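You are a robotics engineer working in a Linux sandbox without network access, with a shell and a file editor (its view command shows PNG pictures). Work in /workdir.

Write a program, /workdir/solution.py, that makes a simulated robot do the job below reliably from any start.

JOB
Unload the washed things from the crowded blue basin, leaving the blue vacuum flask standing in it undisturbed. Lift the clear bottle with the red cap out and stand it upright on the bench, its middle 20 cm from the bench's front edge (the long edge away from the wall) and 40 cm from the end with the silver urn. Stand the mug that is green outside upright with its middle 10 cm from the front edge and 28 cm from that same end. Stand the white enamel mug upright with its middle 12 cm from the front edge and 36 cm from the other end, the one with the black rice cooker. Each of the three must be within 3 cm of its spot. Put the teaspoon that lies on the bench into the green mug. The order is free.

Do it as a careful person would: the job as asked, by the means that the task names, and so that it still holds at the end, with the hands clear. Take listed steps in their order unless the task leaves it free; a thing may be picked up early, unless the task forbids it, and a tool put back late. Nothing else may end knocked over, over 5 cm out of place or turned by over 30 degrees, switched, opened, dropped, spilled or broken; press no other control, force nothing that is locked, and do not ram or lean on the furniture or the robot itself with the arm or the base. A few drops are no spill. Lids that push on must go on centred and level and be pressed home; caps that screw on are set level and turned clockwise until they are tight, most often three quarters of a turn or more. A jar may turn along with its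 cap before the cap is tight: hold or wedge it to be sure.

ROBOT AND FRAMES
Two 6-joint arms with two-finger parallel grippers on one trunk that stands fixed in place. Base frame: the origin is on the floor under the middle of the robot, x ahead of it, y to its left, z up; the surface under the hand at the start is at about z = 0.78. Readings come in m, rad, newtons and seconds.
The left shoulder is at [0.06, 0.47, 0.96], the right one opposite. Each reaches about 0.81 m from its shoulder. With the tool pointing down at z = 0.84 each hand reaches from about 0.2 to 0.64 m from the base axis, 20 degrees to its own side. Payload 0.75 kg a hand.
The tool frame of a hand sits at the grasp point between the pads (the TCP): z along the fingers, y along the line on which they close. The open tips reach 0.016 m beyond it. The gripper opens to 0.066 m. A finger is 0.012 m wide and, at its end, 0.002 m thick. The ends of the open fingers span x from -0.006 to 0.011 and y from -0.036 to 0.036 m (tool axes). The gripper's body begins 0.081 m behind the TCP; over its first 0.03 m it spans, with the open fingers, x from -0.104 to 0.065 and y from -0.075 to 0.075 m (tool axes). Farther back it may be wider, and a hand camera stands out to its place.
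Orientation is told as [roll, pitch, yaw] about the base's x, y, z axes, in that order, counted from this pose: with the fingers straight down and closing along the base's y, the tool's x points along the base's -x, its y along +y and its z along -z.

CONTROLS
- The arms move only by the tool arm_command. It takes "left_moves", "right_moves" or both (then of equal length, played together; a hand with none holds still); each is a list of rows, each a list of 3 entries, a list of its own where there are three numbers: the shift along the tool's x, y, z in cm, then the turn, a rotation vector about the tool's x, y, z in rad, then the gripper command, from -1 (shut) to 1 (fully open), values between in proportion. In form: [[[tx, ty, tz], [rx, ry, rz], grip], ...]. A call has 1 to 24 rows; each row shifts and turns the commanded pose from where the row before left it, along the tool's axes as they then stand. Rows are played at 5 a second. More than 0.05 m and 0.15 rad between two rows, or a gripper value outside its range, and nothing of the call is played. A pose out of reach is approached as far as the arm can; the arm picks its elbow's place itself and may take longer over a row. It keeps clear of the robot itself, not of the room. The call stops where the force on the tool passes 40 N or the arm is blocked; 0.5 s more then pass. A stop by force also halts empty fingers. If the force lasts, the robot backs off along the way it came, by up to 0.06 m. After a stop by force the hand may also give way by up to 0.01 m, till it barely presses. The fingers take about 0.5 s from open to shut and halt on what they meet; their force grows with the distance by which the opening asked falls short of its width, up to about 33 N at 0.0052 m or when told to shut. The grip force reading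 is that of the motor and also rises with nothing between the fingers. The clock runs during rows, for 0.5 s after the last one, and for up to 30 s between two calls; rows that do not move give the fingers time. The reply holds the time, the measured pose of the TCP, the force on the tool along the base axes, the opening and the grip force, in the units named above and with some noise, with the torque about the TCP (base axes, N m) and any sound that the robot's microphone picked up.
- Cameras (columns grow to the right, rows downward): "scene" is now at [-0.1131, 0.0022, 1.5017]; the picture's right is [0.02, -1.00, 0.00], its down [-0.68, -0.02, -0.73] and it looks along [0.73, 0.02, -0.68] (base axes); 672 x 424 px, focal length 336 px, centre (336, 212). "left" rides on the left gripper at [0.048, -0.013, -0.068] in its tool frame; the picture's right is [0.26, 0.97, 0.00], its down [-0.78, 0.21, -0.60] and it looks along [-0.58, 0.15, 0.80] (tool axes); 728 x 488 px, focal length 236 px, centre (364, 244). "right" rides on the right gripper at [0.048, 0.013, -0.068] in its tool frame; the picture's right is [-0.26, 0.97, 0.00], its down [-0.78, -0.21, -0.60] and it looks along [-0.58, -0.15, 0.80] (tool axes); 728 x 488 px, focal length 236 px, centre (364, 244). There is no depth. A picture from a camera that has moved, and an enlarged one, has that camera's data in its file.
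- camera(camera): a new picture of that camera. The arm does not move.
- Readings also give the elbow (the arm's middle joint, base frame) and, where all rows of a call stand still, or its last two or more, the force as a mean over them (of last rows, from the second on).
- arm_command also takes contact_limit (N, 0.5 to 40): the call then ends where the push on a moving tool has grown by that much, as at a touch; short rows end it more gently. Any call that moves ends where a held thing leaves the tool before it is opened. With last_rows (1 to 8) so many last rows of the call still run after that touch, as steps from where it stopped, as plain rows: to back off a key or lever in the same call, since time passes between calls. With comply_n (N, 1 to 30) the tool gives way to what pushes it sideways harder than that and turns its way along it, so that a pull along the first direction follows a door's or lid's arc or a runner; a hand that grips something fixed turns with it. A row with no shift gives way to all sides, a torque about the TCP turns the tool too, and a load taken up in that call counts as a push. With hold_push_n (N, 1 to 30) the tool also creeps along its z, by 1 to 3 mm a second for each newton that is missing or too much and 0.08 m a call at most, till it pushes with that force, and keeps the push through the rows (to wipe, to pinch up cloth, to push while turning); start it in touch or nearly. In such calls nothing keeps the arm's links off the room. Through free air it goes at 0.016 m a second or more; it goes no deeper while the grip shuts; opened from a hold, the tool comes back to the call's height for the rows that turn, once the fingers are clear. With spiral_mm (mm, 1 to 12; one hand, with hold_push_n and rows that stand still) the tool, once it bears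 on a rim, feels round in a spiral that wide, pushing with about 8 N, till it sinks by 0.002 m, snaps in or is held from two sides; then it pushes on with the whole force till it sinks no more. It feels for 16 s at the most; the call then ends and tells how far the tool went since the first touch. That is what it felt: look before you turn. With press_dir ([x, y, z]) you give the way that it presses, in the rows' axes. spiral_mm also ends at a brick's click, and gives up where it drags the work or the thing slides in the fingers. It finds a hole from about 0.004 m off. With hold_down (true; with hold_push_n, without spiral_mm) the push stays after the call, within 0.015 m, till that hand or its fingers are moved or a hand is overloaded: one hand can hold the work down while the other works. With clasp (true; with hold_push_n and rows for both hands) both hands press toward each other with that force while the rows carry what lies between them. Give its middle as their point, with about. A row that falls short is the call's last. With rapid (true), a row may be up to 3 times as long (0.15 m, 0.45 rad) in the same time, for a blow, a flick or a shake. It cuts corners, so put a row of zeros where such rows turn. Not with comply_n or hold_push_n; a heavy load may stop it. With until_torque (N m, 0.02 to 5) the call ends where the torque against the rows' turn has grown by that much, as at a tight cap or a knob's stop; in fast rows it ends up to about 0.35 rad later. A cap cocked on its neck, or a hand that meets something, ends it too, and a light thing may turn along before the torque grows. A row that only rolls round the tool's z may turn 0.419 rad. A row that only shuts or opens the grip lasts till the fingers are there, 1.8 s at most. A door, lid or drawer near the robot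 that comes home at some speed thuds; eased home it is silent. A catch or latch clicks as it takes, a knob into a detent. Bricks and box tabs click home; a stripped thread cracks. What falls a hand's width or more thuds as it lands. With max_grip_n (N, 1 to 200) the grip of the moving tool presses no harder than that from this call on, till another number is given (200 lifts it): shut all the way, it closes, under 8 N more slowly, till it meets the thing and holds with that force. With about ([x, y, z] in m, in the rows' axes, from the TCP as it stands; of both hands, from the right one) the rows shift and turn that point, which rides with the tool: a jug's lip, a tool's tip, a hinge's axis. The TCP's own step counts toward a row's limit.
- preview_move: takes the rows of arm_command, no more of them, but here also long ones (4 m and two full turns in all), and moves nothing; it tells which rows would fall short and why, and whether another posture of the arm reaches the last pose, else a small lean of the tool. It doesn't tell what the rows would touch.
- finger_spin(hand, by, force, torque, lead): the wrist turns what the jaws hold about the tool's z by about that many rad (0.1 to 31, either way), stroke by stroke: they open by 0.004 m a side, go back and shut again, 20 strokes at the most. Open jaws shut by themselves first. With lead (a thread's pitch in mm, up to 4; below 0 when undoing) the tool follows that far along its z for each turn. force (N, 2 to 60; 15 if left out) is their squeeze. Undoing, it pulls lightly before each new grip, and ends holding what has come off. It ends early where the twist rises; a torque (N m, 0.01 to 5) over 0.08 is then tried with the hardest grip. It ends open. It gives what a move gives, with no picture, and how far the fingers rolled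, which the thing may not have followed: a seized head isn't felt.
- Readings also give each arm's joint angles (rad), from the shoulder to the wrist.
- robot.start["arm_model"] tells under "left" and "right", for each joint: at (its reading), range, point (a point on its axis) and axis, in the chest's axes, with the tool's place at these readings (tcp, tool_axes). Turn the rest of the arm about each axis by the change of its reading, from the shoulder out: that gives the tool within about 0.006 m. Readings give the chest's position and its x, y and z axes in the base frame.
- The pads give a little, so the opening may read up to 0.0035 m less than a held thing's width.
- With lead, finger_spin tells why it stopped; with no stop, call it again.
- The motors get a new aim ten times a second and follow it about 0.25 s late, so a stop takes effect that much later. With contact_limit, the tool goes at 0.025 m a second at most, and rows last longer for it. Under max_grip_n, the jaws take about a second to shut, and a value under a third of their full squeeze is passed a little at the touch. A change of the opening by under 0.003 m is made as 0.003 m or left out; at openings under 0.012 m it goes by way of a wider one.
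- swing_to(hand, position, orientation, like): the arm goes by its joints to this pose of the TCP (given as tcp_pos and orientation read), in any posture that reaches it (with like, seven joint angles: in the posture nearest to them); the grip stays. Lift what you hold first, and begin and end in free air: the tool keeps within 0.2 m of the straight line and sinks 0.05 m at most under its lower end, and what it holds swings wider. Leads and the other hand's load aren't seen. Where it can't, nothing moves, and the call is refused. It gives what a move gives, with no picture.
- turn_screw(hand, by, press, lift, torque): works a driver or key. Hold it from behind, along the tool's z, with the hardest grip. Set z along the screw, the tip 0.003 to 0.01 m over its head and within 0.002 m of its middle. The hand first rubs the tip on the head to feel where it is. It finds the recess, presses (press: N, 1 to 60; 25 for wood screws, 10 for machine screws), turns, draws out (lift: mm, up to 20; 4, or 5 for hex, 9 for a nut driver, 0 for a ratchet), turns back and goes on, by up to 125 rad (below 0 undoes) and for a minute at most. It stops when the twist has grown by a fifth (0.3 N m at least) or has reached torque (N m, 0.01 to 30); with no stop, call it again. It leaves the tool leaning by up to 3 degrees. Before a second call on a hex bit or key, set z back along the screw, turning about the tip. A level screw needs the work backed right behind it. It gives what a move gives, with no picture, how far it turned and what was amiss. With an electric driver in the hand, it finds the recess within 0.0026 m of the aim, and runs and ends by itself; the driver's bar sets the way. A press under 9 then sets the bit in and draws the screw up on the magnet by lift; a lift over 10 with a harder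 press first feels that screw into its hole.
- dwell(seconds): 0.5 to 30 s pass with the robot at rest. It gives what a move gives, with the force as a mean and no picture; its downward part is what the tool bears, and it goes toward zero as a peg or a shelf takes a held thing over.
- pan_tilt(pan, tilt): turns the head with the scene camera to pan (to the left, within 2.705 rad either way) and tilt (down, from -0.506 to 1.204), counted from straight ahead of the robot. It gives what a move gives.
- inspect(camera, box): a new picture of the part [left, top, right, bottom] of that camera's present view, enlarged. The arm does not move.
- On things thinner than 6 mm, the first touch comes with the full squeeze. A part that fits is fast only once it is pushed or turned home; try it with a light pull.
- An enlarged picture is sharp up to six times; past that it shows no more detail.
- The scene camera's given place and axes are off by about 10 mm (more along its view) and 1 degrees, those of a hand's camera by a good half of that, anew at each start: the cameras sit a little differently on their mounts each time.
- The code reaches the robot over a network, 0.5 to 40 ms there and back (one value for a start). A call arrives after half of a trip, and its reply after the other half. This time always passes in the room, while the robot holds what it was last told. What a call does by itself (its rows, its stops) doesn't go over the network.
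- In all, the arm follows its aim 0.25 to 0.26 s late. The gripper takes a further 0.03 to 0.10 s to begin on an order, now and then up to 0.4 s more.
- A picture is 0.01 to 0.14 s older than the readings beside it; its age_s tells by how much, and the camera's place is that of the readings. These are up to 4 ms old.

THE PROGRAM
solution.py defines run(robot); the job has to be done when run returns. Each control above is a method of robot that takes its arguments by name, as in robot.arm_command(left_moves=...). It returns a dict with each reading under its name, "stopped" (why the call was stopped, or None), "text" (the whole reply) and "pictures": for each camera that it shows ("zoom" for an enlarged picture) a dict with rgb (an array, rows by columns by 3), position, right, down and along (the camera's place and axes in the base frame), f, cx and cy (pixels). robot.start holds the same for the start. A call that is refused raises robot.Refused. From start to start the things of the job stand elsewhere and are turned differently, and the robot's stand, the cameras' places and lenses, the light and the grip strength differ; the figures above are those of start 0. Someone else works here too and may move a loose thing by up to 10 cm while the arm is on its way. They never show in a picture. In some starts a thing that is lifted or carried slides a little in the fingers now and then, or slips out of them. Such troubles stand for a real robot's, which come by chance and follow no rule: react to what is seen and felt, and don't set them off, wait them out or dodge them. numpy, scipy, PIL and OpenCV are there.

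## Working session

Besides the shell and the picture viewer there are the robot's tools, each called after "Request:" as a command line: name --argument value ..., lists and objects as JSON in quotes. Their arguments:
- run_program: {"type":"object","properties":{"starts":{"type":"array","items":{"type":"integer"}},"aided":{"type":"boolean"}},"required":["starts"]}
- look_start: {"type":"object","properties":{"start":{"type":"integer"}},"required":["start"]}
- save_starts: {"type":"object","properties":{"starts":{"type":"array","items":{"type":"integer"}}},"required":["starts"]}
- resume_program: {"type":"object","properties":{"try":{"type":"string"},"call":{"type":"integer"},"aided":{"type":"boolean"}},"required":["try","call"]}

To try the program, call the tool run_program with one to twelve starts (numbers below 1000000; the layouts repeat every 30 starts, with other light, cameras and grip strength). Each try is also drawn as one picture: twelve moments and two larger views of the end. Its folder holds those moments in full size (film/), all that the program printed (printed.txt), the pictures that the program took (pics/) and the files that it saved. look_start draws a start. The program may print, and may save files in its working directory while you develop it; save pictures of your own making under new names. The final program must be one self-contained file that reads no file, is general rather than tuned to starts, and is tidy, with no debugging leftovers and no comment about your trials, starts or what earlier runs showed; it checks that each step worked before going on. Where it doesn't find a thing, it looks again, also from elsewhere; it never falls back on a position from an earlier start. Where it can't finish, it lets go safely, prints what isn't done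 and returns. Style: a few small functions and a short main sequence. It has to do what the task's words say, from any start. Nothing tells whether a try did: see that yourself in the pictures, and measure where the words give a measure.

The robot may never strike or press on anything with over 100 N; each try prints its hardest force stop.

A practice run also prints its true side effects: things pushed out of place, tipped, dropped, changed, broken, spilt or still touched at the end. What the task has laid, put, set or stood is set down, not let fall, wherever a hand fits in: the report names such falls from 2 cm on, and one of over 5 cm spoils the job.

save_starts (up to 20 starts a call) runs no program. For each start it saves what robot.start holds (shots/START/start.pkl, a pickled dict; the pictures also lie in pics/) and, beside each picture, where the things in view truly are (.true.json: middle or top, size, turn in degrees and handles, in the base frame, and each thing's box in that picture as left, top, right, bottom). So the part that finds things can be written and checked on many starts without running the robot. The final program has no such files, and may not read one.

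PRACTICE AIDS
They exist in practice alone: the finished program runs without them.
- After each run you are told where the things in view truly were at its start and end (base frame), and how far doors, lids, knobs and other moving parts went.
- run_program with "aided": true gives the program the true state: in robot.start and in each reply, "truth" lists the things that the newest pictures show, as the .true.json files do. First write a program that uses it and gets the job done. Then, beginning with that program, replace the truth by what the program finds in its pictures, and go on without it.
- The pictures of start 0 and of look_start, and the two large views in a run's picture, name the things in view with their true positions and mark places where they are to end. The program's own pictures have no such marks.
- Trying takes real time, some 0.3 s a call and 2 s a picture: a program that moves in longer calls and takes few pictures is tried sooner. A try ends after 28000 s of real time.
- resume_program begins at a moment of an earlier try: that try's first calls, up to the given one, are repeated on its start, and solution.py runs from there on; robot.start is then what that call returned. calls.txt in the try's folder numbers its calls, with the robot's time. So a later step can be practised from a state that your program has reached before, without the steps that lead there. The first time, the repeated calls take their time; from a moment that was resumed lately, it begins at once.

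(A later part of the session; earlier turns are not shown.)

View /tmp/m.png

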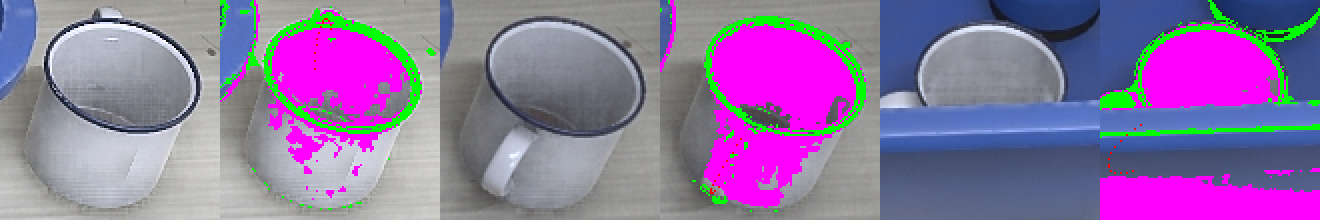

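```bash
cd /workdir && ls && ls src dev && cat build.sh
```

```text
__pycache__
build.sh
dev
pics
runs
shots
solution.py
src
start0
dev:
crop.py
d1.py
dg.sh
exp1.py
exp2.py
exp3.py
exp4.py
exp5.py
exp_cal.py
fin.py
fing.py
gripshape.py
jumps.py
kin0.py
lay.py
load.py
mc0.py
mc1.py
mc2.py
mc3.py
mc4.py
mc4_0.txt
mc4_1.txt
mcl.py
meas.py
mk_h.py
mk_mug.py
mk_scenes.py
mk_sp.py
mont.py
mot0.py
oddv.py
ortho.py
prof.py
scen.pkl
showlog.py
spg.py
src_023
src_024
src_029
src_030
src_033
src_035
sub.py
summ.py
summ2.py
sv.py
t65.py
t66.py
t_all.py
t_bench.py
t_cal.py
t_cal2.py
t_des.py
t_det.py
t_edge.py
t_en.py
t_fric.py
t_fric2.py
t_h.py
t_in.py
t_mug.py
t_off.py
t_off2.py
t_plan.py
t_plan2.py
t_rim.py
t_se.py
t_sp.py
t_tip.py
t_vis.py
td.py
v_edge.py
views.py
vis0.py
wrap.py

src:
1_geom.py
2_vision.py
3_things.py
4_plan.py
6_main.py
#!/bin/sh
cd /workdir
if [ "$1" = final ]; then cat src/*.py > solution.py; else cat src/*.py dev/wrap.py > solution.py; fi
python -m py_compile solution.py && wc -l solution.py
```

```bash
cd /workdir && sed -n 1,620p solution.py
```

```text
"""Unload the bottle and the two mugs from the basin and put the teaspoon into the green mug.

Poses are 4 x 4 matrices, in metres; most functions also take stacks of them. They are given in the
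bench's frame: the origin is the middle of its front edge, x points to the wall and y to the urn's end.
"""
from collections import Counter, namedtuple
from contextlib import suppress
from itertools import cycle, product

import cv2
import numpy as np
from numpy.linalg import inv
from scipy.interpolate import BSpline, make_interp_spline
from scipy.ndimage import gaussian_filter, gaussian_filter1d
from scipy.optimize import least_squares
from scipy.signal import correlate, find_peaks
from scipy.spatial.transform import Rotation

BENCH_Z, BENCH_LENGTH, BENCH_DEPTH = 0.78, 1.30, 0.62
BASIN_CORE = np.array([0.072, 0.092])  # half sides of the rectangle that the walls run round
BASIN_HEIGHT, BASIN_FLOOR = 0.15, 0.004
SIDE = {"left": 1, "right": -1}
WIDE_OPEN = 0.066
PADS = np.array([0.0025, 0, 0.008])  # middle of the finger pads in the tool frame
UP = np.array([0, 0, 1.0])


class Trouble(Exception):
    """A step did not work out."""


def call(robot, control, **arguments):
    try:
        return getattr(robot, control)(**arguments)
    except robot.Refused as refusal:
        raise Trouble(f"{control} was refused: {refusal}") from refusal


# ---------------------------------------------------------------- geometry

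def length(vectors):
    return np.linalg.norm(vectors, axis=-1)


def unit(vector):
    return vector / length(vector)


def grid(*ranges):
    return np.array(list(product(*ranges)), float)


def shift(vector):
    pose = np.tile(np.eye(4), np.shape(vector)[:-1] + (1, 1))
    pose[..., :3, 3] = vector
    return pose


def turn(axis, angle=1.0):
    """Rotation about the axis "x", "y" or "z", or by a rotation vector."""
    vector = np.multiply.outer(angle, np.eye(3)["xyz".index(axis)] if isinstance(axis, str) else axis)
    pose = shift(0 * vector)
    pose[..., :3, :3] = Rotation.from_rotvec(vector.reshape(-1, 3)).as_matrix().reshape(vector.shape + (3,))
    return pose


def steps(start, goal):
    """Shift and rotation vector that lead from one pose to another."""
    twist = goal[..., :3, :3] @ np.swapaxes(start[..., :3, :3], -1, -2)
    twist = Rotation.from_matrix(twist.reshape(-1, 3, 3)).as_rotvec().reshape(twist.shape[:-1])
    return np.concatenate([(goal - start)[..., :3, 3], twist], -1)


def stepped(start, step):
    return shift(start[:3, 3] + step[..., :3]) @ turn(step[..., 3:]) @ shift(-start[:3, 3]) @ start


def carry(pose, points):
    """Points given in the frame of a pose, as seen from outside it."""
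    return points @ np.swapaxes(pose[..., :3, :3], -1, -2) + pose[..., None, :3, 3]


def yaw_of(pose):
    return np.arctan2(pose[1, 0], pose[0, 0])


def fan(angles):
    return np.stack([np.cos(angles), np.sin(angles)], -1)


def ring(radius, z, count=24):
    return np.column_stack([radius * fan(np.arange(count) * 2 * np.pi / count), np.full(count, z)])


def pointing(yaw=0.0, tilt=0.0, lean=0.0, roll=0.0):
    """Tool pose with the pads at the origin, fingers down; tilt swings them forward, lean to the left."""
    return turn("z", yaw) @ turn("x", lean) @ turn("y", np.pi - tilt) @ turn("z", roll) @ shift(-PADS)


# ---------------------------------------------------------------- seeing

class View:
    """A picture, balanced to the room's own beige; frame carries its camera's stated pose to the true one."""

    def __init__(self, picture, beige=1.0, frame=np.eye(4)):
        self.beige, self.frame = beige, frame
        self.rgb = (picture["rgb"] / beige + 6).astype(np.float32)
        self.origin = frame[:3, :3] @ picture["position"] + frame[:3, 3]
        self.axes = frame[:3, :3] @ np.column_stack([picture[k] for k in ("right", "down", "along")])
        self.focal = picture["f"]
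        self.centre = np.array([picture["cx"], picture["cy"]]) - 0.5
        r, g, b = cv2.split(cv2.GaussianBlur(self.rgb, (0, 0), 0.7))
        self.grey = (r + g + b) / np.percentile(r + g + b, 90)
        self.light = np.log(self.rgb[..., 0])  # in red light, white stands out from blue and green
        self.red = r > 1.9 * np.maximum(g, b)
        self.green = g > 1.3 * np.maximum(r, b)
        self.blue = (b > 1.7 * r) & (b > 1.3 * g)
        self.dark = (self.grey < 0.52) & ~self.blue & ~self.green & ~self.red
        self.white = (self.grey > 0.52) & (b > 1.08 * r) & (b < 1.6 * r) & ~self.green
        self.taken = np.zeros_like(self.red)  # by the fingers and by things that have been found

    def project(self, points):
        local = (points - self.origin) @ self.axes
        return self.centre + self.focal * local[..., :2] / np.maximum(local[..., 2:], 1e-3)

    def covers(self, points):
        pixels = self.project(points)
        return ((pixels > 0) & (pixels < self.grey.shape[::-1])).all(-1)

    def silhouette(self, points):
        mask = np.zeros(self.grey.shape, np.uint8)
        ahead = points[(points - self.origin) @ self.axes[:, 2] > 0.005]
        if len(ahead):
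            cv2.fillConvexPoly(mask, cv2.convexHull(np.int32(self.project(ahead).round())), 1)
        return mask > 0

    def on_level(self, pixels, z):
        """Where the rays through these pixels reach the height z."""
        rays = (pixels - self.centre) / self.focal @ self.axes[:, :2].T + self.axes[:, 2]
        return self.origin + rays * (z - self.origin[2]) / rays[..., 2:]

    def sample(self, image, points):
        """Values of an image of this view at points of the room."""
        pixels = self.project(points).astype(np.float32).reshape(len(points), -1, 2)
        values = cv2.remap(np.float32(image), pixels, None, cv2.INTER_LINEAR, borderMode=cv2.BORDER_REPLICATE)
        return values.reshape(points.shape[:-1] + image.shape[2:])


def enlarged(robot, scene, points):
    """A new, enlarged view of the part of the scene camera's view that holds these points."""
    pixels = scene.project(points)
    box = np.clip([pixels.min(0) - 8, pixels.max(0) + 8], 0, scene.grey.shape[::-1])
    reply = call(robot, "inspect", camera="scene", box=np.int32(box).ravel().tolist())
    return View(reply["pictures"]["zoom"], scene.beige, scene.frame)


def beige_of(picture):
    """Colour of the wall or the bench, which fill the brighter part of the picture."""
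    pixels = picture["rgb"].reshape(-1, 3).astype(float)
    colour = np.median(pixels[pixels.sum(1) > np.percentile(pixels.sum(1), 70)], axis=0)
    return colour / colour.mean()


def best_of(finds):
    return max(finds, key=lambda find: find[0], default=(0, np.zeros(3)))


def blobs(mask, least=30):
    """Pixels of each patch of a mask, the largest first."""
    mask = cv2.morphologyEx(np.uint8(mask), cv2.MORPH_OPEN, cv2.getStructuringElement(cv2.MORPH_CROSS, (3, 3)))
    _, labels, stats, _ = cv2.connectedComponentsWithStats(mask)
    order = 1 + np.argsort(-stats[1:, cv2.CC_STAT_AREA])
    return [np.argwhere(labels == k)[:, ::-1] for k in order if stats[k, cv2.CC_STAT_AREA] >= least]


def patch(middle, half, step):
    """A level square of points."""
    ticks = np.arange(-round(half / step), round(half / step) + 1) * step
    x, y = np.meshgrid(ticks, ticks, indexing="ij")
    return middle + np.stack([x, y, 0 * x], -1)


def fit_outline(view, model, guess, parts):
    """Fit model(parameters), a list of point sets, to the extents of blobs; parts are (pixels, directions)."""
    extents = [(pixels @ ways.T).max(0, initial=-1e4) + 0.3 for pixels, ways in parts]

    def misfit(parameters):
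        return np.concatenate([(view.project(points) @ ways.T).max(0) - extent
                               for points, (_, ways), extent in zip(model(parameters), parts, extents)])

    fit = least_squares(misfit, guess, x_scale=0.01, loss="soft_l1", max_nfev=60)
    return fit.x, np.abs(fit.fun).mean()


def sharpened(view, points, inward):
    """Points near an edge, moved across it to where the picture brightens most."""
    band = points + np.linspace(-0.007, 0.007, 57)[:, None, None] * inward
    rise = gaussian_filter1d(view.sample(view.grey, band), 2, axis=0, order=1)
    weight = np.maximum(rise, 1e-6)[..., None] ** 4
    return (band * weight).sum(0) / weight.sum(0)


def bench_edge(robot, view, axis, outside, inside, along):
    """Pixels of a straight edge of the bench top, searched from outside to inside along x or y."""
    across = np.linspace(outside, inside, int(abs(inside - outside) / 0.001))
    slopes = np.linspace(-0.1, 0.1, 81)
    points = np.full((len(slopes), len(across), len(along), 3), BENCH_Z)
    points[..., axis] = across[:, None] + slopes[:, None, None] * (along - along.mean())
    points[..., 1 - axis] = along
    rise = gaussian_filter1d(view.sample(view.grey, points), 1.5, axis=1, order=1)
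    score = np.tanh(rise / 0.012).mean(2)
    slope = score.max(1).argmax()
    place = max(find_peaks(score[slope], height=0.85 * score.max())[0], default=0)
    found = points[slope, place][(rise[slope, place] > 0.004) & view.covers(points[slope, place])]
    if len(found) < 9:
        raise Trouble("an edge of the bench is not in sight")
    inward = np.eye(3)[axis] * np.sign(inside - outside)
    parts = [sharpened(enlarged(robot, view, part), part, inward) for part in np.array_split(found, 3)]
    return view.project(np.concatenate(parts))


def fit_bench(robot, picture):
    """The bench's pose in the base frame, and the frame for this camera's views that squares up the top."""
    view, half = View(picture), BENCH_LENGTH / 2
    front = bench_edge(robot, view, 0, 0.15, 0.5, np.linspace(-0.5, 0.5, 90))
    x = view.on_level(front, BENCH_Z)[:, 0].mean()
    left = bench_edge(robot, view, 1, 0.85, 0.4, x + np.linspace(0.02, 0.45, 70))
    y = view.on_level(left, BENCH_Z)[:, 1].mean() - half
    right = bench_edge(robot, view, 1, y - half - 0.08, y - half + 0.07, x + np.linspace(0.02, 0.47, 100))
    back = bench_edge(robot, view, 0, x + BENCH_DEPTH + 0.08, x + BENCH_DEPTH - 0.07, y + np.linspace(-0.33, 0.33, 60))
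    edges = [(front, 0, 0), (back, 0, BENCH_DEPTH), (left, 1, half), (right, 1, -half)]

    def bench(p):
        return shift([p[4], p[5], BENCH_Z]) @ turn("z", p[6])

    def misfit(p):
        view.origin, view.axes = picture["position"] + p[0] * UP, turn(p[1:4])[:3, :3] @ axes
        gaps = [carry(inv(bench(p)), view.on_level(pixels, BENCH_Z))[:, axis] - place
                for pixels, axis, place in edges]
        return np.concatenate([np.concatenate(gaps) / 0.002, p[:1] / 0.012, p[1:4] / 0.02, p[6:] / 0.005])

    axes = view.axes
    fit = least_squares(misfit, [0, 0, 0, 0, x, y, 0], loss="soft_l1", x_scale=0.01)
    if np.abs(misfit(fit.x)).mean() > 0.6:
        raise Trouble("the bench's edges are not clear in the picture")
    frame = inv(bench(fit.x)) @ shift(view.origin) @ turn(fit.x[1:4]) @ shift(-np.array(picture["position"]))
    return shift([-0.65 * fit.x[0], 0, 0]) @ bench(fit.x), frame  # the camera is off mostly along its view


def fit_fingertips(view, tool):
    """How far a hand camera sits from its stated place, in tool axes, from the open fingertips."""
    fingers = np.concatenate([np.zeros((0, 2)), *blobs(view.dark, 5000)])
    tips, parts = [], []
    for side in (1, -1):
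        tips.append(grid((-0.002, 0.007), (side * 0.033, side * 0.0345), (0.016,)))
        tip, root = view.project(carry(tool, np.array([tips[-1].mean(0), [0, side * 0.045, -0.02]])))
        ways = fan(np.arctan2(*(tip - root)[::-1]) + np.linspace(-0.8, 0.8, 9))
        parts.append((fingers[length(fingers - tip) < 65], ways))
    offset, error = fit_outline(view, lambda p: [carry(tool, tip - p) for tip in tips], np.zeros(3), parts)
    if error > 1.2:
        raise Trouble("the fingertips are not clear in the picture")
    return offset


def basin_ring(out, z):
    """Points that run round the basin's core, so far out of it."""
    return ring(out, z, 48) + np.sign(ring(1, 0, 48)) * [*BASIN_CORE, 0]


def find_basin(view):
    lip = np.concatenate([basin_ring(0.088, BASIN_HEIGHT) * [0.985, 0.985, 1], basin_ring(0.088, BASIN_HEIGHT - 0.009)])
    ways = fan(np.linspace(-np.pi - 0.5, 0.5, 40))

    def basin(p):
        return shift([p[0], p[1], 0]) @ turn("z", p[2])

    for pixels in blobs(view.blue, 2000):
        x, y, _ = view.on_level(pixels.mean(0), BASIN_HEIGHT)
        place, error = fit_outline(view, lambda p: [carry(basin(p), lip)], [x, y, 0], [(pixels, ways)])
        if error / view.focal < 0.004:
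            return basin(place)
    raise Trouble("the basin is not in sight")


def find_flask(view, basin):
    """The flask's foot, from the black cup on top of it."""
    feet = patch(basin[:3, 3] + BASIN_FLOOR * UP, 0.11, 0.002).reshape(-1, 3)
    cup = np.concatenate([ring(0.034, 0.203), ring(0.028, 0.261), ring(0.015, 0.23)])
    score = view.sample(view.dark, feet[:, None] + cup).mean(1)
    if score.max() < 0.7:
        raise Trouble("the flask is not in sight")
    return feet[score > score.max() - 0.03].mean(0)


# ---------------------------------------------------------------- the things of the job
#
# A thing's frame lies on what it stands on, with x toward a mug's handle or the spoon's bowl.
# find(view, near, half) looks within half of the point near, track(view, pose) from close by around a
# known pose. Both give (score, pose); 1 is a sure find, and under least_find or least_track it is none.
# columns are upright cylinders (x, radius, top) that cover it, shape is points on its outside, and
# middles are the points that have to lie near its spot.
# opening is that of the fingers before the grip, held_width the range it has while the thing is held.
# standoffs are the stops on the way to a grip, lift is the first on the way back: each tells how far
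# above the grip it lies, and how far back along the fingers.

Grips = namedtuple("Grips", "before after cost")  # tool poses in the thing's frame, open and shut


class Bottle:
    name, height, mass = "bottle", 0.21, 0.5
    least_find, least_track = 0.5, 0.4
    columns = [(0, 0.031, 0.165), (0, 0.017, 0.21)]
    shape = np.concatenate([ring(0.031, z, 10) for z in (0, 0.05, 0.1, 0.15)])
    cap = np.concatenate([ring(0.0152, 0.1925), ring(0.0152, 0.21)])
    middles = np.zeros((1, 3))
    opening, held_width = WIDE_OPEN, (0.02, 0.036)
    standoffs, lift = ((0, 0.07), (0, 0.035), (0, 0)), (0.03, 0)

    def find(self, view, near, half, close=False):
        ways = fan(np.linspace(0, 2 * np.pi, 24, endpoint=False))
        best = 0, shift(near)

        def foot(p):
            return p if close else np.append(p[:2], near[2])

        for pixels in blobs(view.red, 80)[:6]:
            guess = view.on_level(pixels.mean(0), near[2] + 0.2) - 0.2 * UP
            place, error = fit_outline(view, lambda p: [foot(p) + self.cap], near if close else guess, [(pixels, ways)])
            hull = cv2.convexHull(np.float32(view.project(foot(place) + self.cap)))
            score = min(len(pixels) / (cv2.contourArea(hull) + 1), 1) - 8 * error / len(pixels) ** 0.5
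< truncated lines 331-377 >
        peaks = (score == cv2.dilate(score, np.ones((15, 15)))) & (np.abs(points - middle).max(2) < half + 0.01)
        return points[peaks][np.argsort(-score[peaks])]

    def fit_rim(self, view, guess, close):
        """The share of the mouth's edge that shows, and its centre; from close by also its height and slant."""
        spokes, radii = ring(1, 0, 72), self.mouth + np.linspace(-0.007, 0.007, 57)
        freedom = np.array([1, 1, 0.02, 0.1, 0.1] if close else [1, 1, 1e-4, 1e-3, 1e-3])

        def rim(p):
            return shift(guess + p[:3]) @ turn([p[3], p[4], 0])

        def misfit(p):
            local = carry(inv(rim(p)), np.vstack([view.origin, edge]))
            eye, rays = local[0], local[1:] - local[0]
            return np.append((length(eye - rays * eye[2] / rays[:, 2:]) - self.mouth) / 0.0005, p / freedom)

        place = np.zeros(5)
        for width in (0.006, 0.003):
            points = carry(rim(place), spokes[:, None] * radii[:, None])
            fall = -gaussian_filter1d(view.sample(view.light, points), 2, axis=1, order=1)
            fall *= np.exp(-((radii - self.mouth) / width) ** 2)
            edge = points[np.arange(len(spokes)), fall.argmax(1)][fall.max(1) > 0.025]
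            fit = least_squares(misfit, place, loss="cauchy", x_scale=np.minimum(freedom, 0.01), max_nfev=20)
            place = fit.x
        return np.sum(np.abs(fit.fun[:-5]) < 2.4) / len(spokes), guess + place[:3]

    def colours_fit(self, view, rim):
        """Whether there is a plain inside under this rim, and a green wall just if there should be."""
        wall = np.concatenate([ring(self.radius, -depth) for depth in (0.006, 0.012, 0.02)])
        green = view.sample(view.green, rim + wall[wall[:, :2] @ (view.origin - rim)[:2] > 0]).mean() > 0.08
        plain = view.sample(view.green | view.blue, rim + ring(0.7 * self.radius, 0)).mean() < 0.3
        return plain and green == (self.colour == "green")

    def handle_yaw(self, view, foot):
        """Where the handle's colour shows; the parts that the cup would hide count half."""
        yaws = np.radians(np.arange(0, 360, 4))
        points = foot + carry(turn("z", yaws), self.handle)
        cup = view.silhouette(foot + np.concatenate([ring(self.radius + 0.002, z) for z in (0, self.height)]))
        score = view.sample(np.where(cup, 0.3, getattr(view, self.colour)), points).mean(1)
        return yaws[gaussian_filter1d(score, 1.5, mode="wrap").argmax()]

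    def grips(self):
        """Pinches of the wall, away from the handle. Shut fingers bring the wall in line with them."""
        angles = grid(np.arange(30, 331, 7.5), range(-48, 49, 6), range(-14, 15, 7), (0, 180), (8, 14))
        (around, tilt, lean, roll), depth = np.radians(angles[:, :4]).T, angles[:, 4] / 1000
        wall = turn("z", around) @ shift([self.radius - 0.002, 0, self.height] - depth[:, None] * UP)
        cost = 0.03 * tilt ** 2 + 0.1 * lean ** 2 + 0.014 - depth
        return Grips(wall @ pointing(np.pi / 2, tilt, lean, roll), wall @ pointing(np.pi / 2, tilt, 0, roll), cost)


class Spoon:
    name, height, mass = "teaspoon", 0.014, 0.02
    least_find, least_track = 0.6, 0.35
    columns = [(x, 0.016, 0.014) for x in np.linspace(-0.056, 0.056, 5)]
    shape = grid(np.linspace(-0.07, 0.07, 8), (-0.008, 0.008), (0.007,))
    opening, held_width = 0.03, (0.0008, 0.014)
    standoffs, lift = ((0.01, 0.08), (0.005, 0.035)), (0.005, 0.03)

    def find(self, view, near, half):
        _, rough = self.match(view, near, half, 0.002, np.radians(np.arange(0, 360, 6)))
        return self.match(view, rough[:3, 3], 0.008, 0.001, yaw_of(rough) + np.radians(np.arange(-6, 7, 1.5)))

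    def track(self, view, pose):
        """A slanting view tells little of the place along the handle: a shift that way has to fit far better."""
        yaws = yaw_of(pose) + np.radians(np.arange(-12, 13, 1.5))
        score, seen = self.match(view, pose[:3, 3], 0.015, 0.001, yaws)
        slid = best_of(self.match(view, pose[:3] @ [x, 0, 0, 1], 0.015, 0.001, yaws) for x in (-0.06, -0.09))
        if slid[0] > score + 0.17:
            return slid
        parts = carry(pose, grid((-0.05, -0.01, 0.035, 0.06), (-0.007, 0.007), (0.007,)))
        shown = np.mean(view.covers(parts) * (parts[:, 0] > 0) * view.sample(~view.taken, parts))
        return score / max(shown, 0.5), seen @ shift([(inv(seen) @ pose)[0, 3], 0, 0])

    def stands_in(self, view, mug):
        """Whether the handle shows, as a thin streak, where it would lean on the mug's rim."""
        around = cv2.medianBlur(np.uint8(np.clip(view.rgb[..., 0], 1, 255)), 15)
        streaks = cv2.dilate(np.uint8(np.abs(view.light - np.log(np.float32(around))) > 0.22), np.ones((2, 2)))
        streaks[cv2.dilate(np.uint8(view.green), np.ones((5, 5))) > 0] = 0
        ways = mug @ turn("z", np.radians(np.arange(0, 360, 2))) @ shift([0.033, 0, GREEN_MUG.height])
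        leans = ways[:, None] @ turn("y", np.radians([14, 19, 24, 29]))
        handles = carry(leans.reshape(-1, 4, 4), np.linspace(-0.02 * UP, 0.036 * UP, 25))
        return np.mean(view.sample(streaks, handles) * view.covers(handles), 1).max() > 0.7

    def match(self, view, near, half, step, yaws):
        """Lay the spoon's outline over what differs from the wood around it."""
        points = patch(near + 0.007 * UP, half + 0.09, step)
        odd = self.unlike_wood(view, points, step)
        inside = np.abs(points - near)[..., :2].max(2) <= half + 1e-6
        best = -1, shift(near)
        for yaw in yaws:
            score = np.where(inside, cv2.filter2D(odd, -1, self.stencil(yaw, step)), -1)
            if score.max() > best[0]:
                best = score.max(), shift(points.reshape(-1, 3)[score.argmax()] - 0.007 * UP) @ turn("z", yaw)
        return best

    @staticmethod
    def unlike_wood(view, points, step):
        """From 0 to 1, how each point of a patch stands out from the bench around it; a hidden one tells nothing."""
        narrow, broad, wide = (int(half / step) * 2 + 1 for half in (0.003, 0.011, 0.03))
        other = view.sample(view.taken | view.blue | view.white | view.green | (view.grey < 0.3), points)
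        other = cv2.morphologyEx(np.uint8(other > 0.1), cv2.MORPH_OPEN, np.ones((broad, broad)))
        shown = ((other == 0) & (points[..., 0] > 0) & view.covers(points))[..., None]
        image, blur = view.sample(view.rgb, points), (0.01 / step, 0.01 / step, 0)
        filled = np.where(shown, image, gaussian_filter(image * shown, blur) / gaussian_filter(shown + 1e-9, blur))
        wood = cv2.medianBlur(np.uint8(np.clip(filled * 0.8, 1, 255)), wide) / 0.8
        odd = np.float32(np.clip((np.abs(np.log(filled.clip(1) / wood)).max(2) - 0.08) / 0.2, 0, 1))
        return np.where(shown[..., 0], cv2.morphologyEx(odd, cv2.MORPH_CLOSE, np.ones((narrow, narrow))), 0.3)

    @staticmethod
    def stencil(yaw, step):
        x, y, _ = np.moveaxis(carry(turn("z", -yaw), patch(0, 0.084, step)), -1, 0)
        bowl = (np.hypot((x - 0.047) / 0.023, y / 0.0145) - 1) * 0.0145
        handle = np.maximum(np.abs(y) - np.interp(x, (-0.06, 0.02), (0.0045, 0.0025)), np.abs(x + 0.022) - 0.048)
        outline = np.minimum(bowl, handle)
        parts = [(bowl < 0, 0.55), (handle < 0, 0.55), ((outline > 0.002) & (outline < 0.009), -1.1)]
        return sum(weight * part / part.sum() for part, weight in parts)

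    def grips(self):
        """Pinches of the handle's edges. Leaning fingers meet above the bench, so they need the raised neck."""
        choices = np.concatenate([grid((x,), (0,), (0.009,), range(-56, 57, 7), range(-lean, lean + 1, 7), (0, 180))
                                  for x, lean in ((-0.058, 0), (-0.044, 0), (-0.03, 7), (-0.015, 14), (0.01, 49))])
        tilt, lean, roll = np.radians(choices[:, 3:]).T
        tool = shift(choices[:, :3]) @ pointing(0, tilt, lean, roll)
        return Grips(tool, tool, 0.01 * (tilt ** 2 + tilt ** 6) + 0.08 * lean ** 2 + 0.02 * (choices[:, 0] < -0.05))


BASIN_WALL = np.concatenate([basin_ring(0.05 + z / 6, z) for z in np.linspace(0, BASIN_HEIGHT, 11)])
BOTTLE, SPOON = Bottle(), Spoon()
GREEN_MUG = Mug("green mug", "green", radius=0.039, height=0.095, handle=0.038, mouth=0.0386)
ENAMEL_MUG = Mug("enamel mug", "white", radius=0.043, height=0.08, handle=0.032, mouth=0.0413)


# ---------------------------------------------------------------- the arms

UPPER_ARM, FOREARM, HAND = np.array([0.05955, 0, 0.3]), 0.3, 0.1997
JOINT_RANGE = np.array([[-2.5, -1.7, 0.75, -2.9, 0.3, -2.9], [2.5, 1.15, 2.75, 2.9, 2.1, 2.9]])
JOINT_PLAY = np.array([0.003, 0.012, 0.007, 0.005, 0.005, 0.002])  # how far friction keeps a joint from its aim
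SHOULDER_MOMENT = 1.08  # kg m
HAND_CAMERA = np.array([0.048, 0, -0.068])
FINGER = np.array([(-3, 0, 17), (8, 0, 17), (8, 3, 17), (17, 32, -35),  # its corners, with the grip shut
                   (-24, 0, -50), (-20, 50, -60), (30, 0, -70), (20, 50, -70)]) / 1000


class Arm:
    """One arm with its gripper and camera."""

    def __init__(self, robot, hand):
        self.robot, self.hand, self.reply = robot, hand, robot.start
        self.command, self.slack, self.opening = self.reading(), np.zeros(6), WIDE_OPEN
        self.beige, self.empty_force = 1.0, np.inf
        self.bench = np.eye(4)  # the bench's pose in the base frame, as this arm finds it
        self.offsets = np.zeros(6)  # true joint angles less their readings
        self.mount = np.eye(4)  # carries the camera's stated pose to the true one, in the tool frame

    def read(self, name):
        return self.reply[f"{self.hand}_{name}"]

    def reading(self):
        """The tool's pose in the base frame, as the motors tell it."""
        pose = shift(self.read("tcp_pos"))
        pose[:3, :3] = Rotation.from_euler("xyz", self.read("orientation")).as_matrix()
        return pose @ turn("y", np.pi)

    def tool(self):
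        return self.links(self.joints(inv(self.bench) @ self.reading()) + self.offsets)[1]

    def shoulder(self):
        return inv(self.bench) @ shift([0.06, 0.47 * SIDE[self.hand], 0.96])

    def links(self, joints):
        """Poses of the forearm and the tool."""
        q = np.moveaxis(joints, -1, 0)
        forearm = self.shoulder() @ turn("z", q[0]) @ turn("y", q[1]) @ shift(UPPER_ARM) @ turn("y", q[2])
        wrist = forearm @ shift(FOREARM * UP) @ turn("z", q[3]) @ turn("y", q[4]) @ turn("z", q[5])
        return forearm, wrist @ shift(HAND * UP)

    def joints(self, tool):
        """Joint angles for a tool pose; out of reach, the elbow bends backward."""
        x, y, z = np.moveaxis((inv(self.shoulder()) @ tool @ [0, 0, -HAND, 1])[..., :3], -1, 0)
        span, upper, bend = np.sqrt(x * x + y * y + z * z), length(UPPER_ARM), np.arctan2(UPPER_ARM[0], UPPER_ARM[2])
        a, b = (np.arccos(np.clip((span ** 2 + u ** 2 - v ** 2) / (2 * span * u), -1, 1))
                for u, v in ((upper, FOREARM), (FOREARM, upper)))
        short = np.maximum(span - upper - FOREARM, 0)
        q = [np.arctan2(y, x), np.arccos(z / span) - bend - a + short, a + b + bend - 2 * short]
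        forearm, _ = self.links(np.stack(q + [0 * x] * 3, -1))
        wrist = np.moveaxis(np.swapaxes(forearm[..., :3, :3], -1, -2) @ tool[..., :3, :3], (-2, -1), (0, 1))
        return np.stack(q + [np.arctan2(wrist[1, 2], wrist[0, 2]), np.arccos(np.clip(wrist[2, 2], -1, 1)),
                             np.arctan2(wrist[2, 1], -wrist[2, 0])], -1)

    def burden(self, joints, mass):
        """Cost of the moment on the shoulder, which can't lift much more than SHOULDER_MOMENT."""
        forearm, tool = self.links(joints)
        masses = (0.87, forearm), (0.74, tool @ shift(-HAND * UP)), (0.43 + mass, tool)
        moment = sum(part * length((pose - self.shoulder())[..., :2, 3]) for part, pose in masses)
        return 0.03 * np.exp((moment - SHOULDER_MOMENT) / 0.04)

    def outline(self, opening):
        """Points on the fingers and on the rest of the hand, in the tool frame."""
        sections = np.array([(16, 5, 3), (0, 11, 11), (-15, 17, 20), (-30, 23, 27), (-50, 26, 28)]) / 1000
        fingers = [grid((0.002 - half, 0.002 + half), (-opening / 2 - thick, opening / 2 + thick), (z,))
                   for z, half, thick in sections]
        rail = grid((-0.034, 0, 0.034), np.linspace(-0.075, 0.075, 7), (-0.1, -0.079))
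        rail[:, 0] = 0.002 + rail[:, 0] * (1 - 60 * rail[:, 1] ** 2)
        housing = grid((-0.106, -0.08, -0.055), (-0.024, 0.024), (-0.135, -0.113, -0.092))
        camera = grid((0.045, 0.066), np.array([-0.025, -0.005]) * SIDE[self.hand], (-0.088, -0.068))
        wrist = grid((-0.025, 0.025), (-0.025, 0.025), (-0.22, -0.19, -0.16, -0.13))
        return np.concatenate(fingers), np.concatenate([rail, housing, camera, wrist])

    def anchor(self):
        """Make the commanded pose known: rows count from it."""
        self.command, self.slack = self.reading(), np.zeros(6)
        position, orientation, like = (list(self.read(name)) for name in ("tcp_pos", "orientation", "joint angles"))
        with suppress(self.robot.Refused):
            self.reply = self.robot.swing_to(hand=self.hand, position=position, orientation=orientation, like=like)

    def play(self, commands):
        for first in range(0, len(commands), 24):
            poses = np.array([self.command, *commands[first:first + 24]])
            rows = [[(100 * step[:3]).tolist(), step[3:].tolist(), 2 * self.opening / WIDE_OPEN - 1]
                    for step in steps(np.eye(4), inv(poses[:-1]) @ poses[1:])]
            self.reply = call(self.robot, "arm_command", **{self.hand + "_moves": rows})
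            self.command = poses[-1]
            if reason := self.reply["stopped"]:
                self.command, self.slack = self.reading(), np.zeros(6)
                raise Trouble(f"the {self.hand} arm {reason}")

    def follow(self, tools, pace=0.035):
        """Go along tool poses, at most pace a row. The commands lead the joints by their present lag."""
        path = self.joints(tools)
        path += np.outer(np.linspace(1, 0, len(path)) ** 4, self.joints(self.tool()) - path[0])
        aims = [self.joints(inv(self.bench) @ self.command)]
        for change in np.diff(path, axis=0):
            slack = np.clip(self.slack + 5 * change, -JOINT_PLAY, JOINT_PLAY)
            aims.append(aims[-1] + change + slack - self.slack)
            self.slack = slack
        _, poses = self.links(np.array(aims))
        shifts, turns = np.split(steps(poses[:-1], poses[1:]), 2, axis=1)
        rows = np.max([length(shifts) / pace, length(turns) / 0.12, length(np.diff(aims, axis=0)) / 0.2], 0)
        clock = np.append(0, np.cumsum(rows + 1e-6))
        ticks = clock[-1] * np.sin(np.linspace(0, np.pi / 2, int(clock[-1] * np.pi / 2) + 2)[1:]) ** 2
        self.play(self.bench @ self.links(make_interp_spline(clock, aims, k=1)(ticks))[1])

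    def go(self, goal, pace=0.015, within=0.003):
```

```bash
cd /workdir && sed -n 328,380p solution.py
```

```text
            place, error = fit_outline(view, lambda p: [foot(p) + self.cap], near if close else guess, [(pixels, ways)])
            hull = cv2.convexHull(np.float32(view.project(foot(place) + self.cap)))
            score = min(len(pixels) / (cv2.contourArea(hull) + 1), 1) - 8 * error / len(pixels) ** 0.5
            if np.abs(foot(place) - near).max() < half and score > best[0]:
                best = score, shift(foot(place))
        return best

    def track(self, view, pose):
        return self.find(view, pose[:3, 3], 0.04, close=True)

    def grips(self):
        yaw, tilt = np.radians(grid(range(0, 360, 10), range(40, 71, 5))).T
        tool = shift(0.2 * UP) @ pointing(yaw, tilt) @ shift(0.005 * UP)
        return Grips(tool, tool, 0.02 * np.abs(tilt - np.radians(55)))


class Mug:
    mass = 0.2
    least_find, least_track = 0.45, 0.5
    opening, held_width = 0.036, (0.0008, 0.014)
    standoffs, lift = ((0.04, 0.045), (0.035, 0.005)), (0.025, 0)

    def __init__(self, name, colour, radius, height, handle, mouth):
        self.name, self.colour, self.radius, self.height, self.mouth = name, colour, radius, height, mouth
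        self.columns = [(0, radius, height), (radius + handle / 2, handle / 2, height - 0.005)]
        bow = fan(np.linspace(-1.2, 1.4, 14)) * [handle - 0.005, 0.27 * height] + [radius, 0.6 * height]
        self.handle = np.insert(bow, 1, 0, axis=1)
        self.shape = np.concatenate([ring(radius, z, 12) for z in (0, height / 2, height)] + [self.handle[::3]])
        self.middles = grid((0, handle / 2), (0,), (0,))  # without and with the handle

    def find(self, view, near, half):
        guesses = [rim for rim in self.circles(view, near + self.height * UP, half) if self.colours_fit(view, rim)]
        score, rim = best_of(self.fit_rim(view, guess, close=False) for guess in guesses[:5])
        foot = rim - self.height * UP
        return score, shift(foot) @ turn("z", self.handle_yaw(view, foot))

    def track(self, view, pose):
        guess = pose[:3, 3] + self.height * UP
        score, rim = best_of(self.fit_rim(view, disc, close=True) for rise in (-0.007, 0, 0.007)
                             for disc in self.circles(view, guess + rise * UP, 0.03)[:3])
        return score, shift(rim - guess) @ pose

    def circles(self, view, middle, half, step=0.002):
        """The likeliest places for the mouth: it is ringed by edges, best by ones that darken outward."""
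        points = patch(middle, half + self.mouth, step)
        slope = np.stack(np.gradient(gaussian_filter(view.sample(view.light, points), 1)), -1) @ [1, 1j]
        slope /= np.abs(slope) + 0.06
        inward = patch(0, self.mouth + 2 * step, step) @ [-1, -1j, 0] / self.mouth
        band = np.exp(-((np.abs(inward) - 1) * self.mouth / step) ** 2)
        score = np.real(correlate(slope ** 2, band * inward ** 2, "same") + correlate(slope, band * inward, "same") / 4)
        peaks = (score == cv2.dilate(score, np.ones((15, 15)))) & (np.abs(points - middle).max(2) < half + 0.01)
        return points[peaks][np.argsort(-score[peaks])]
```

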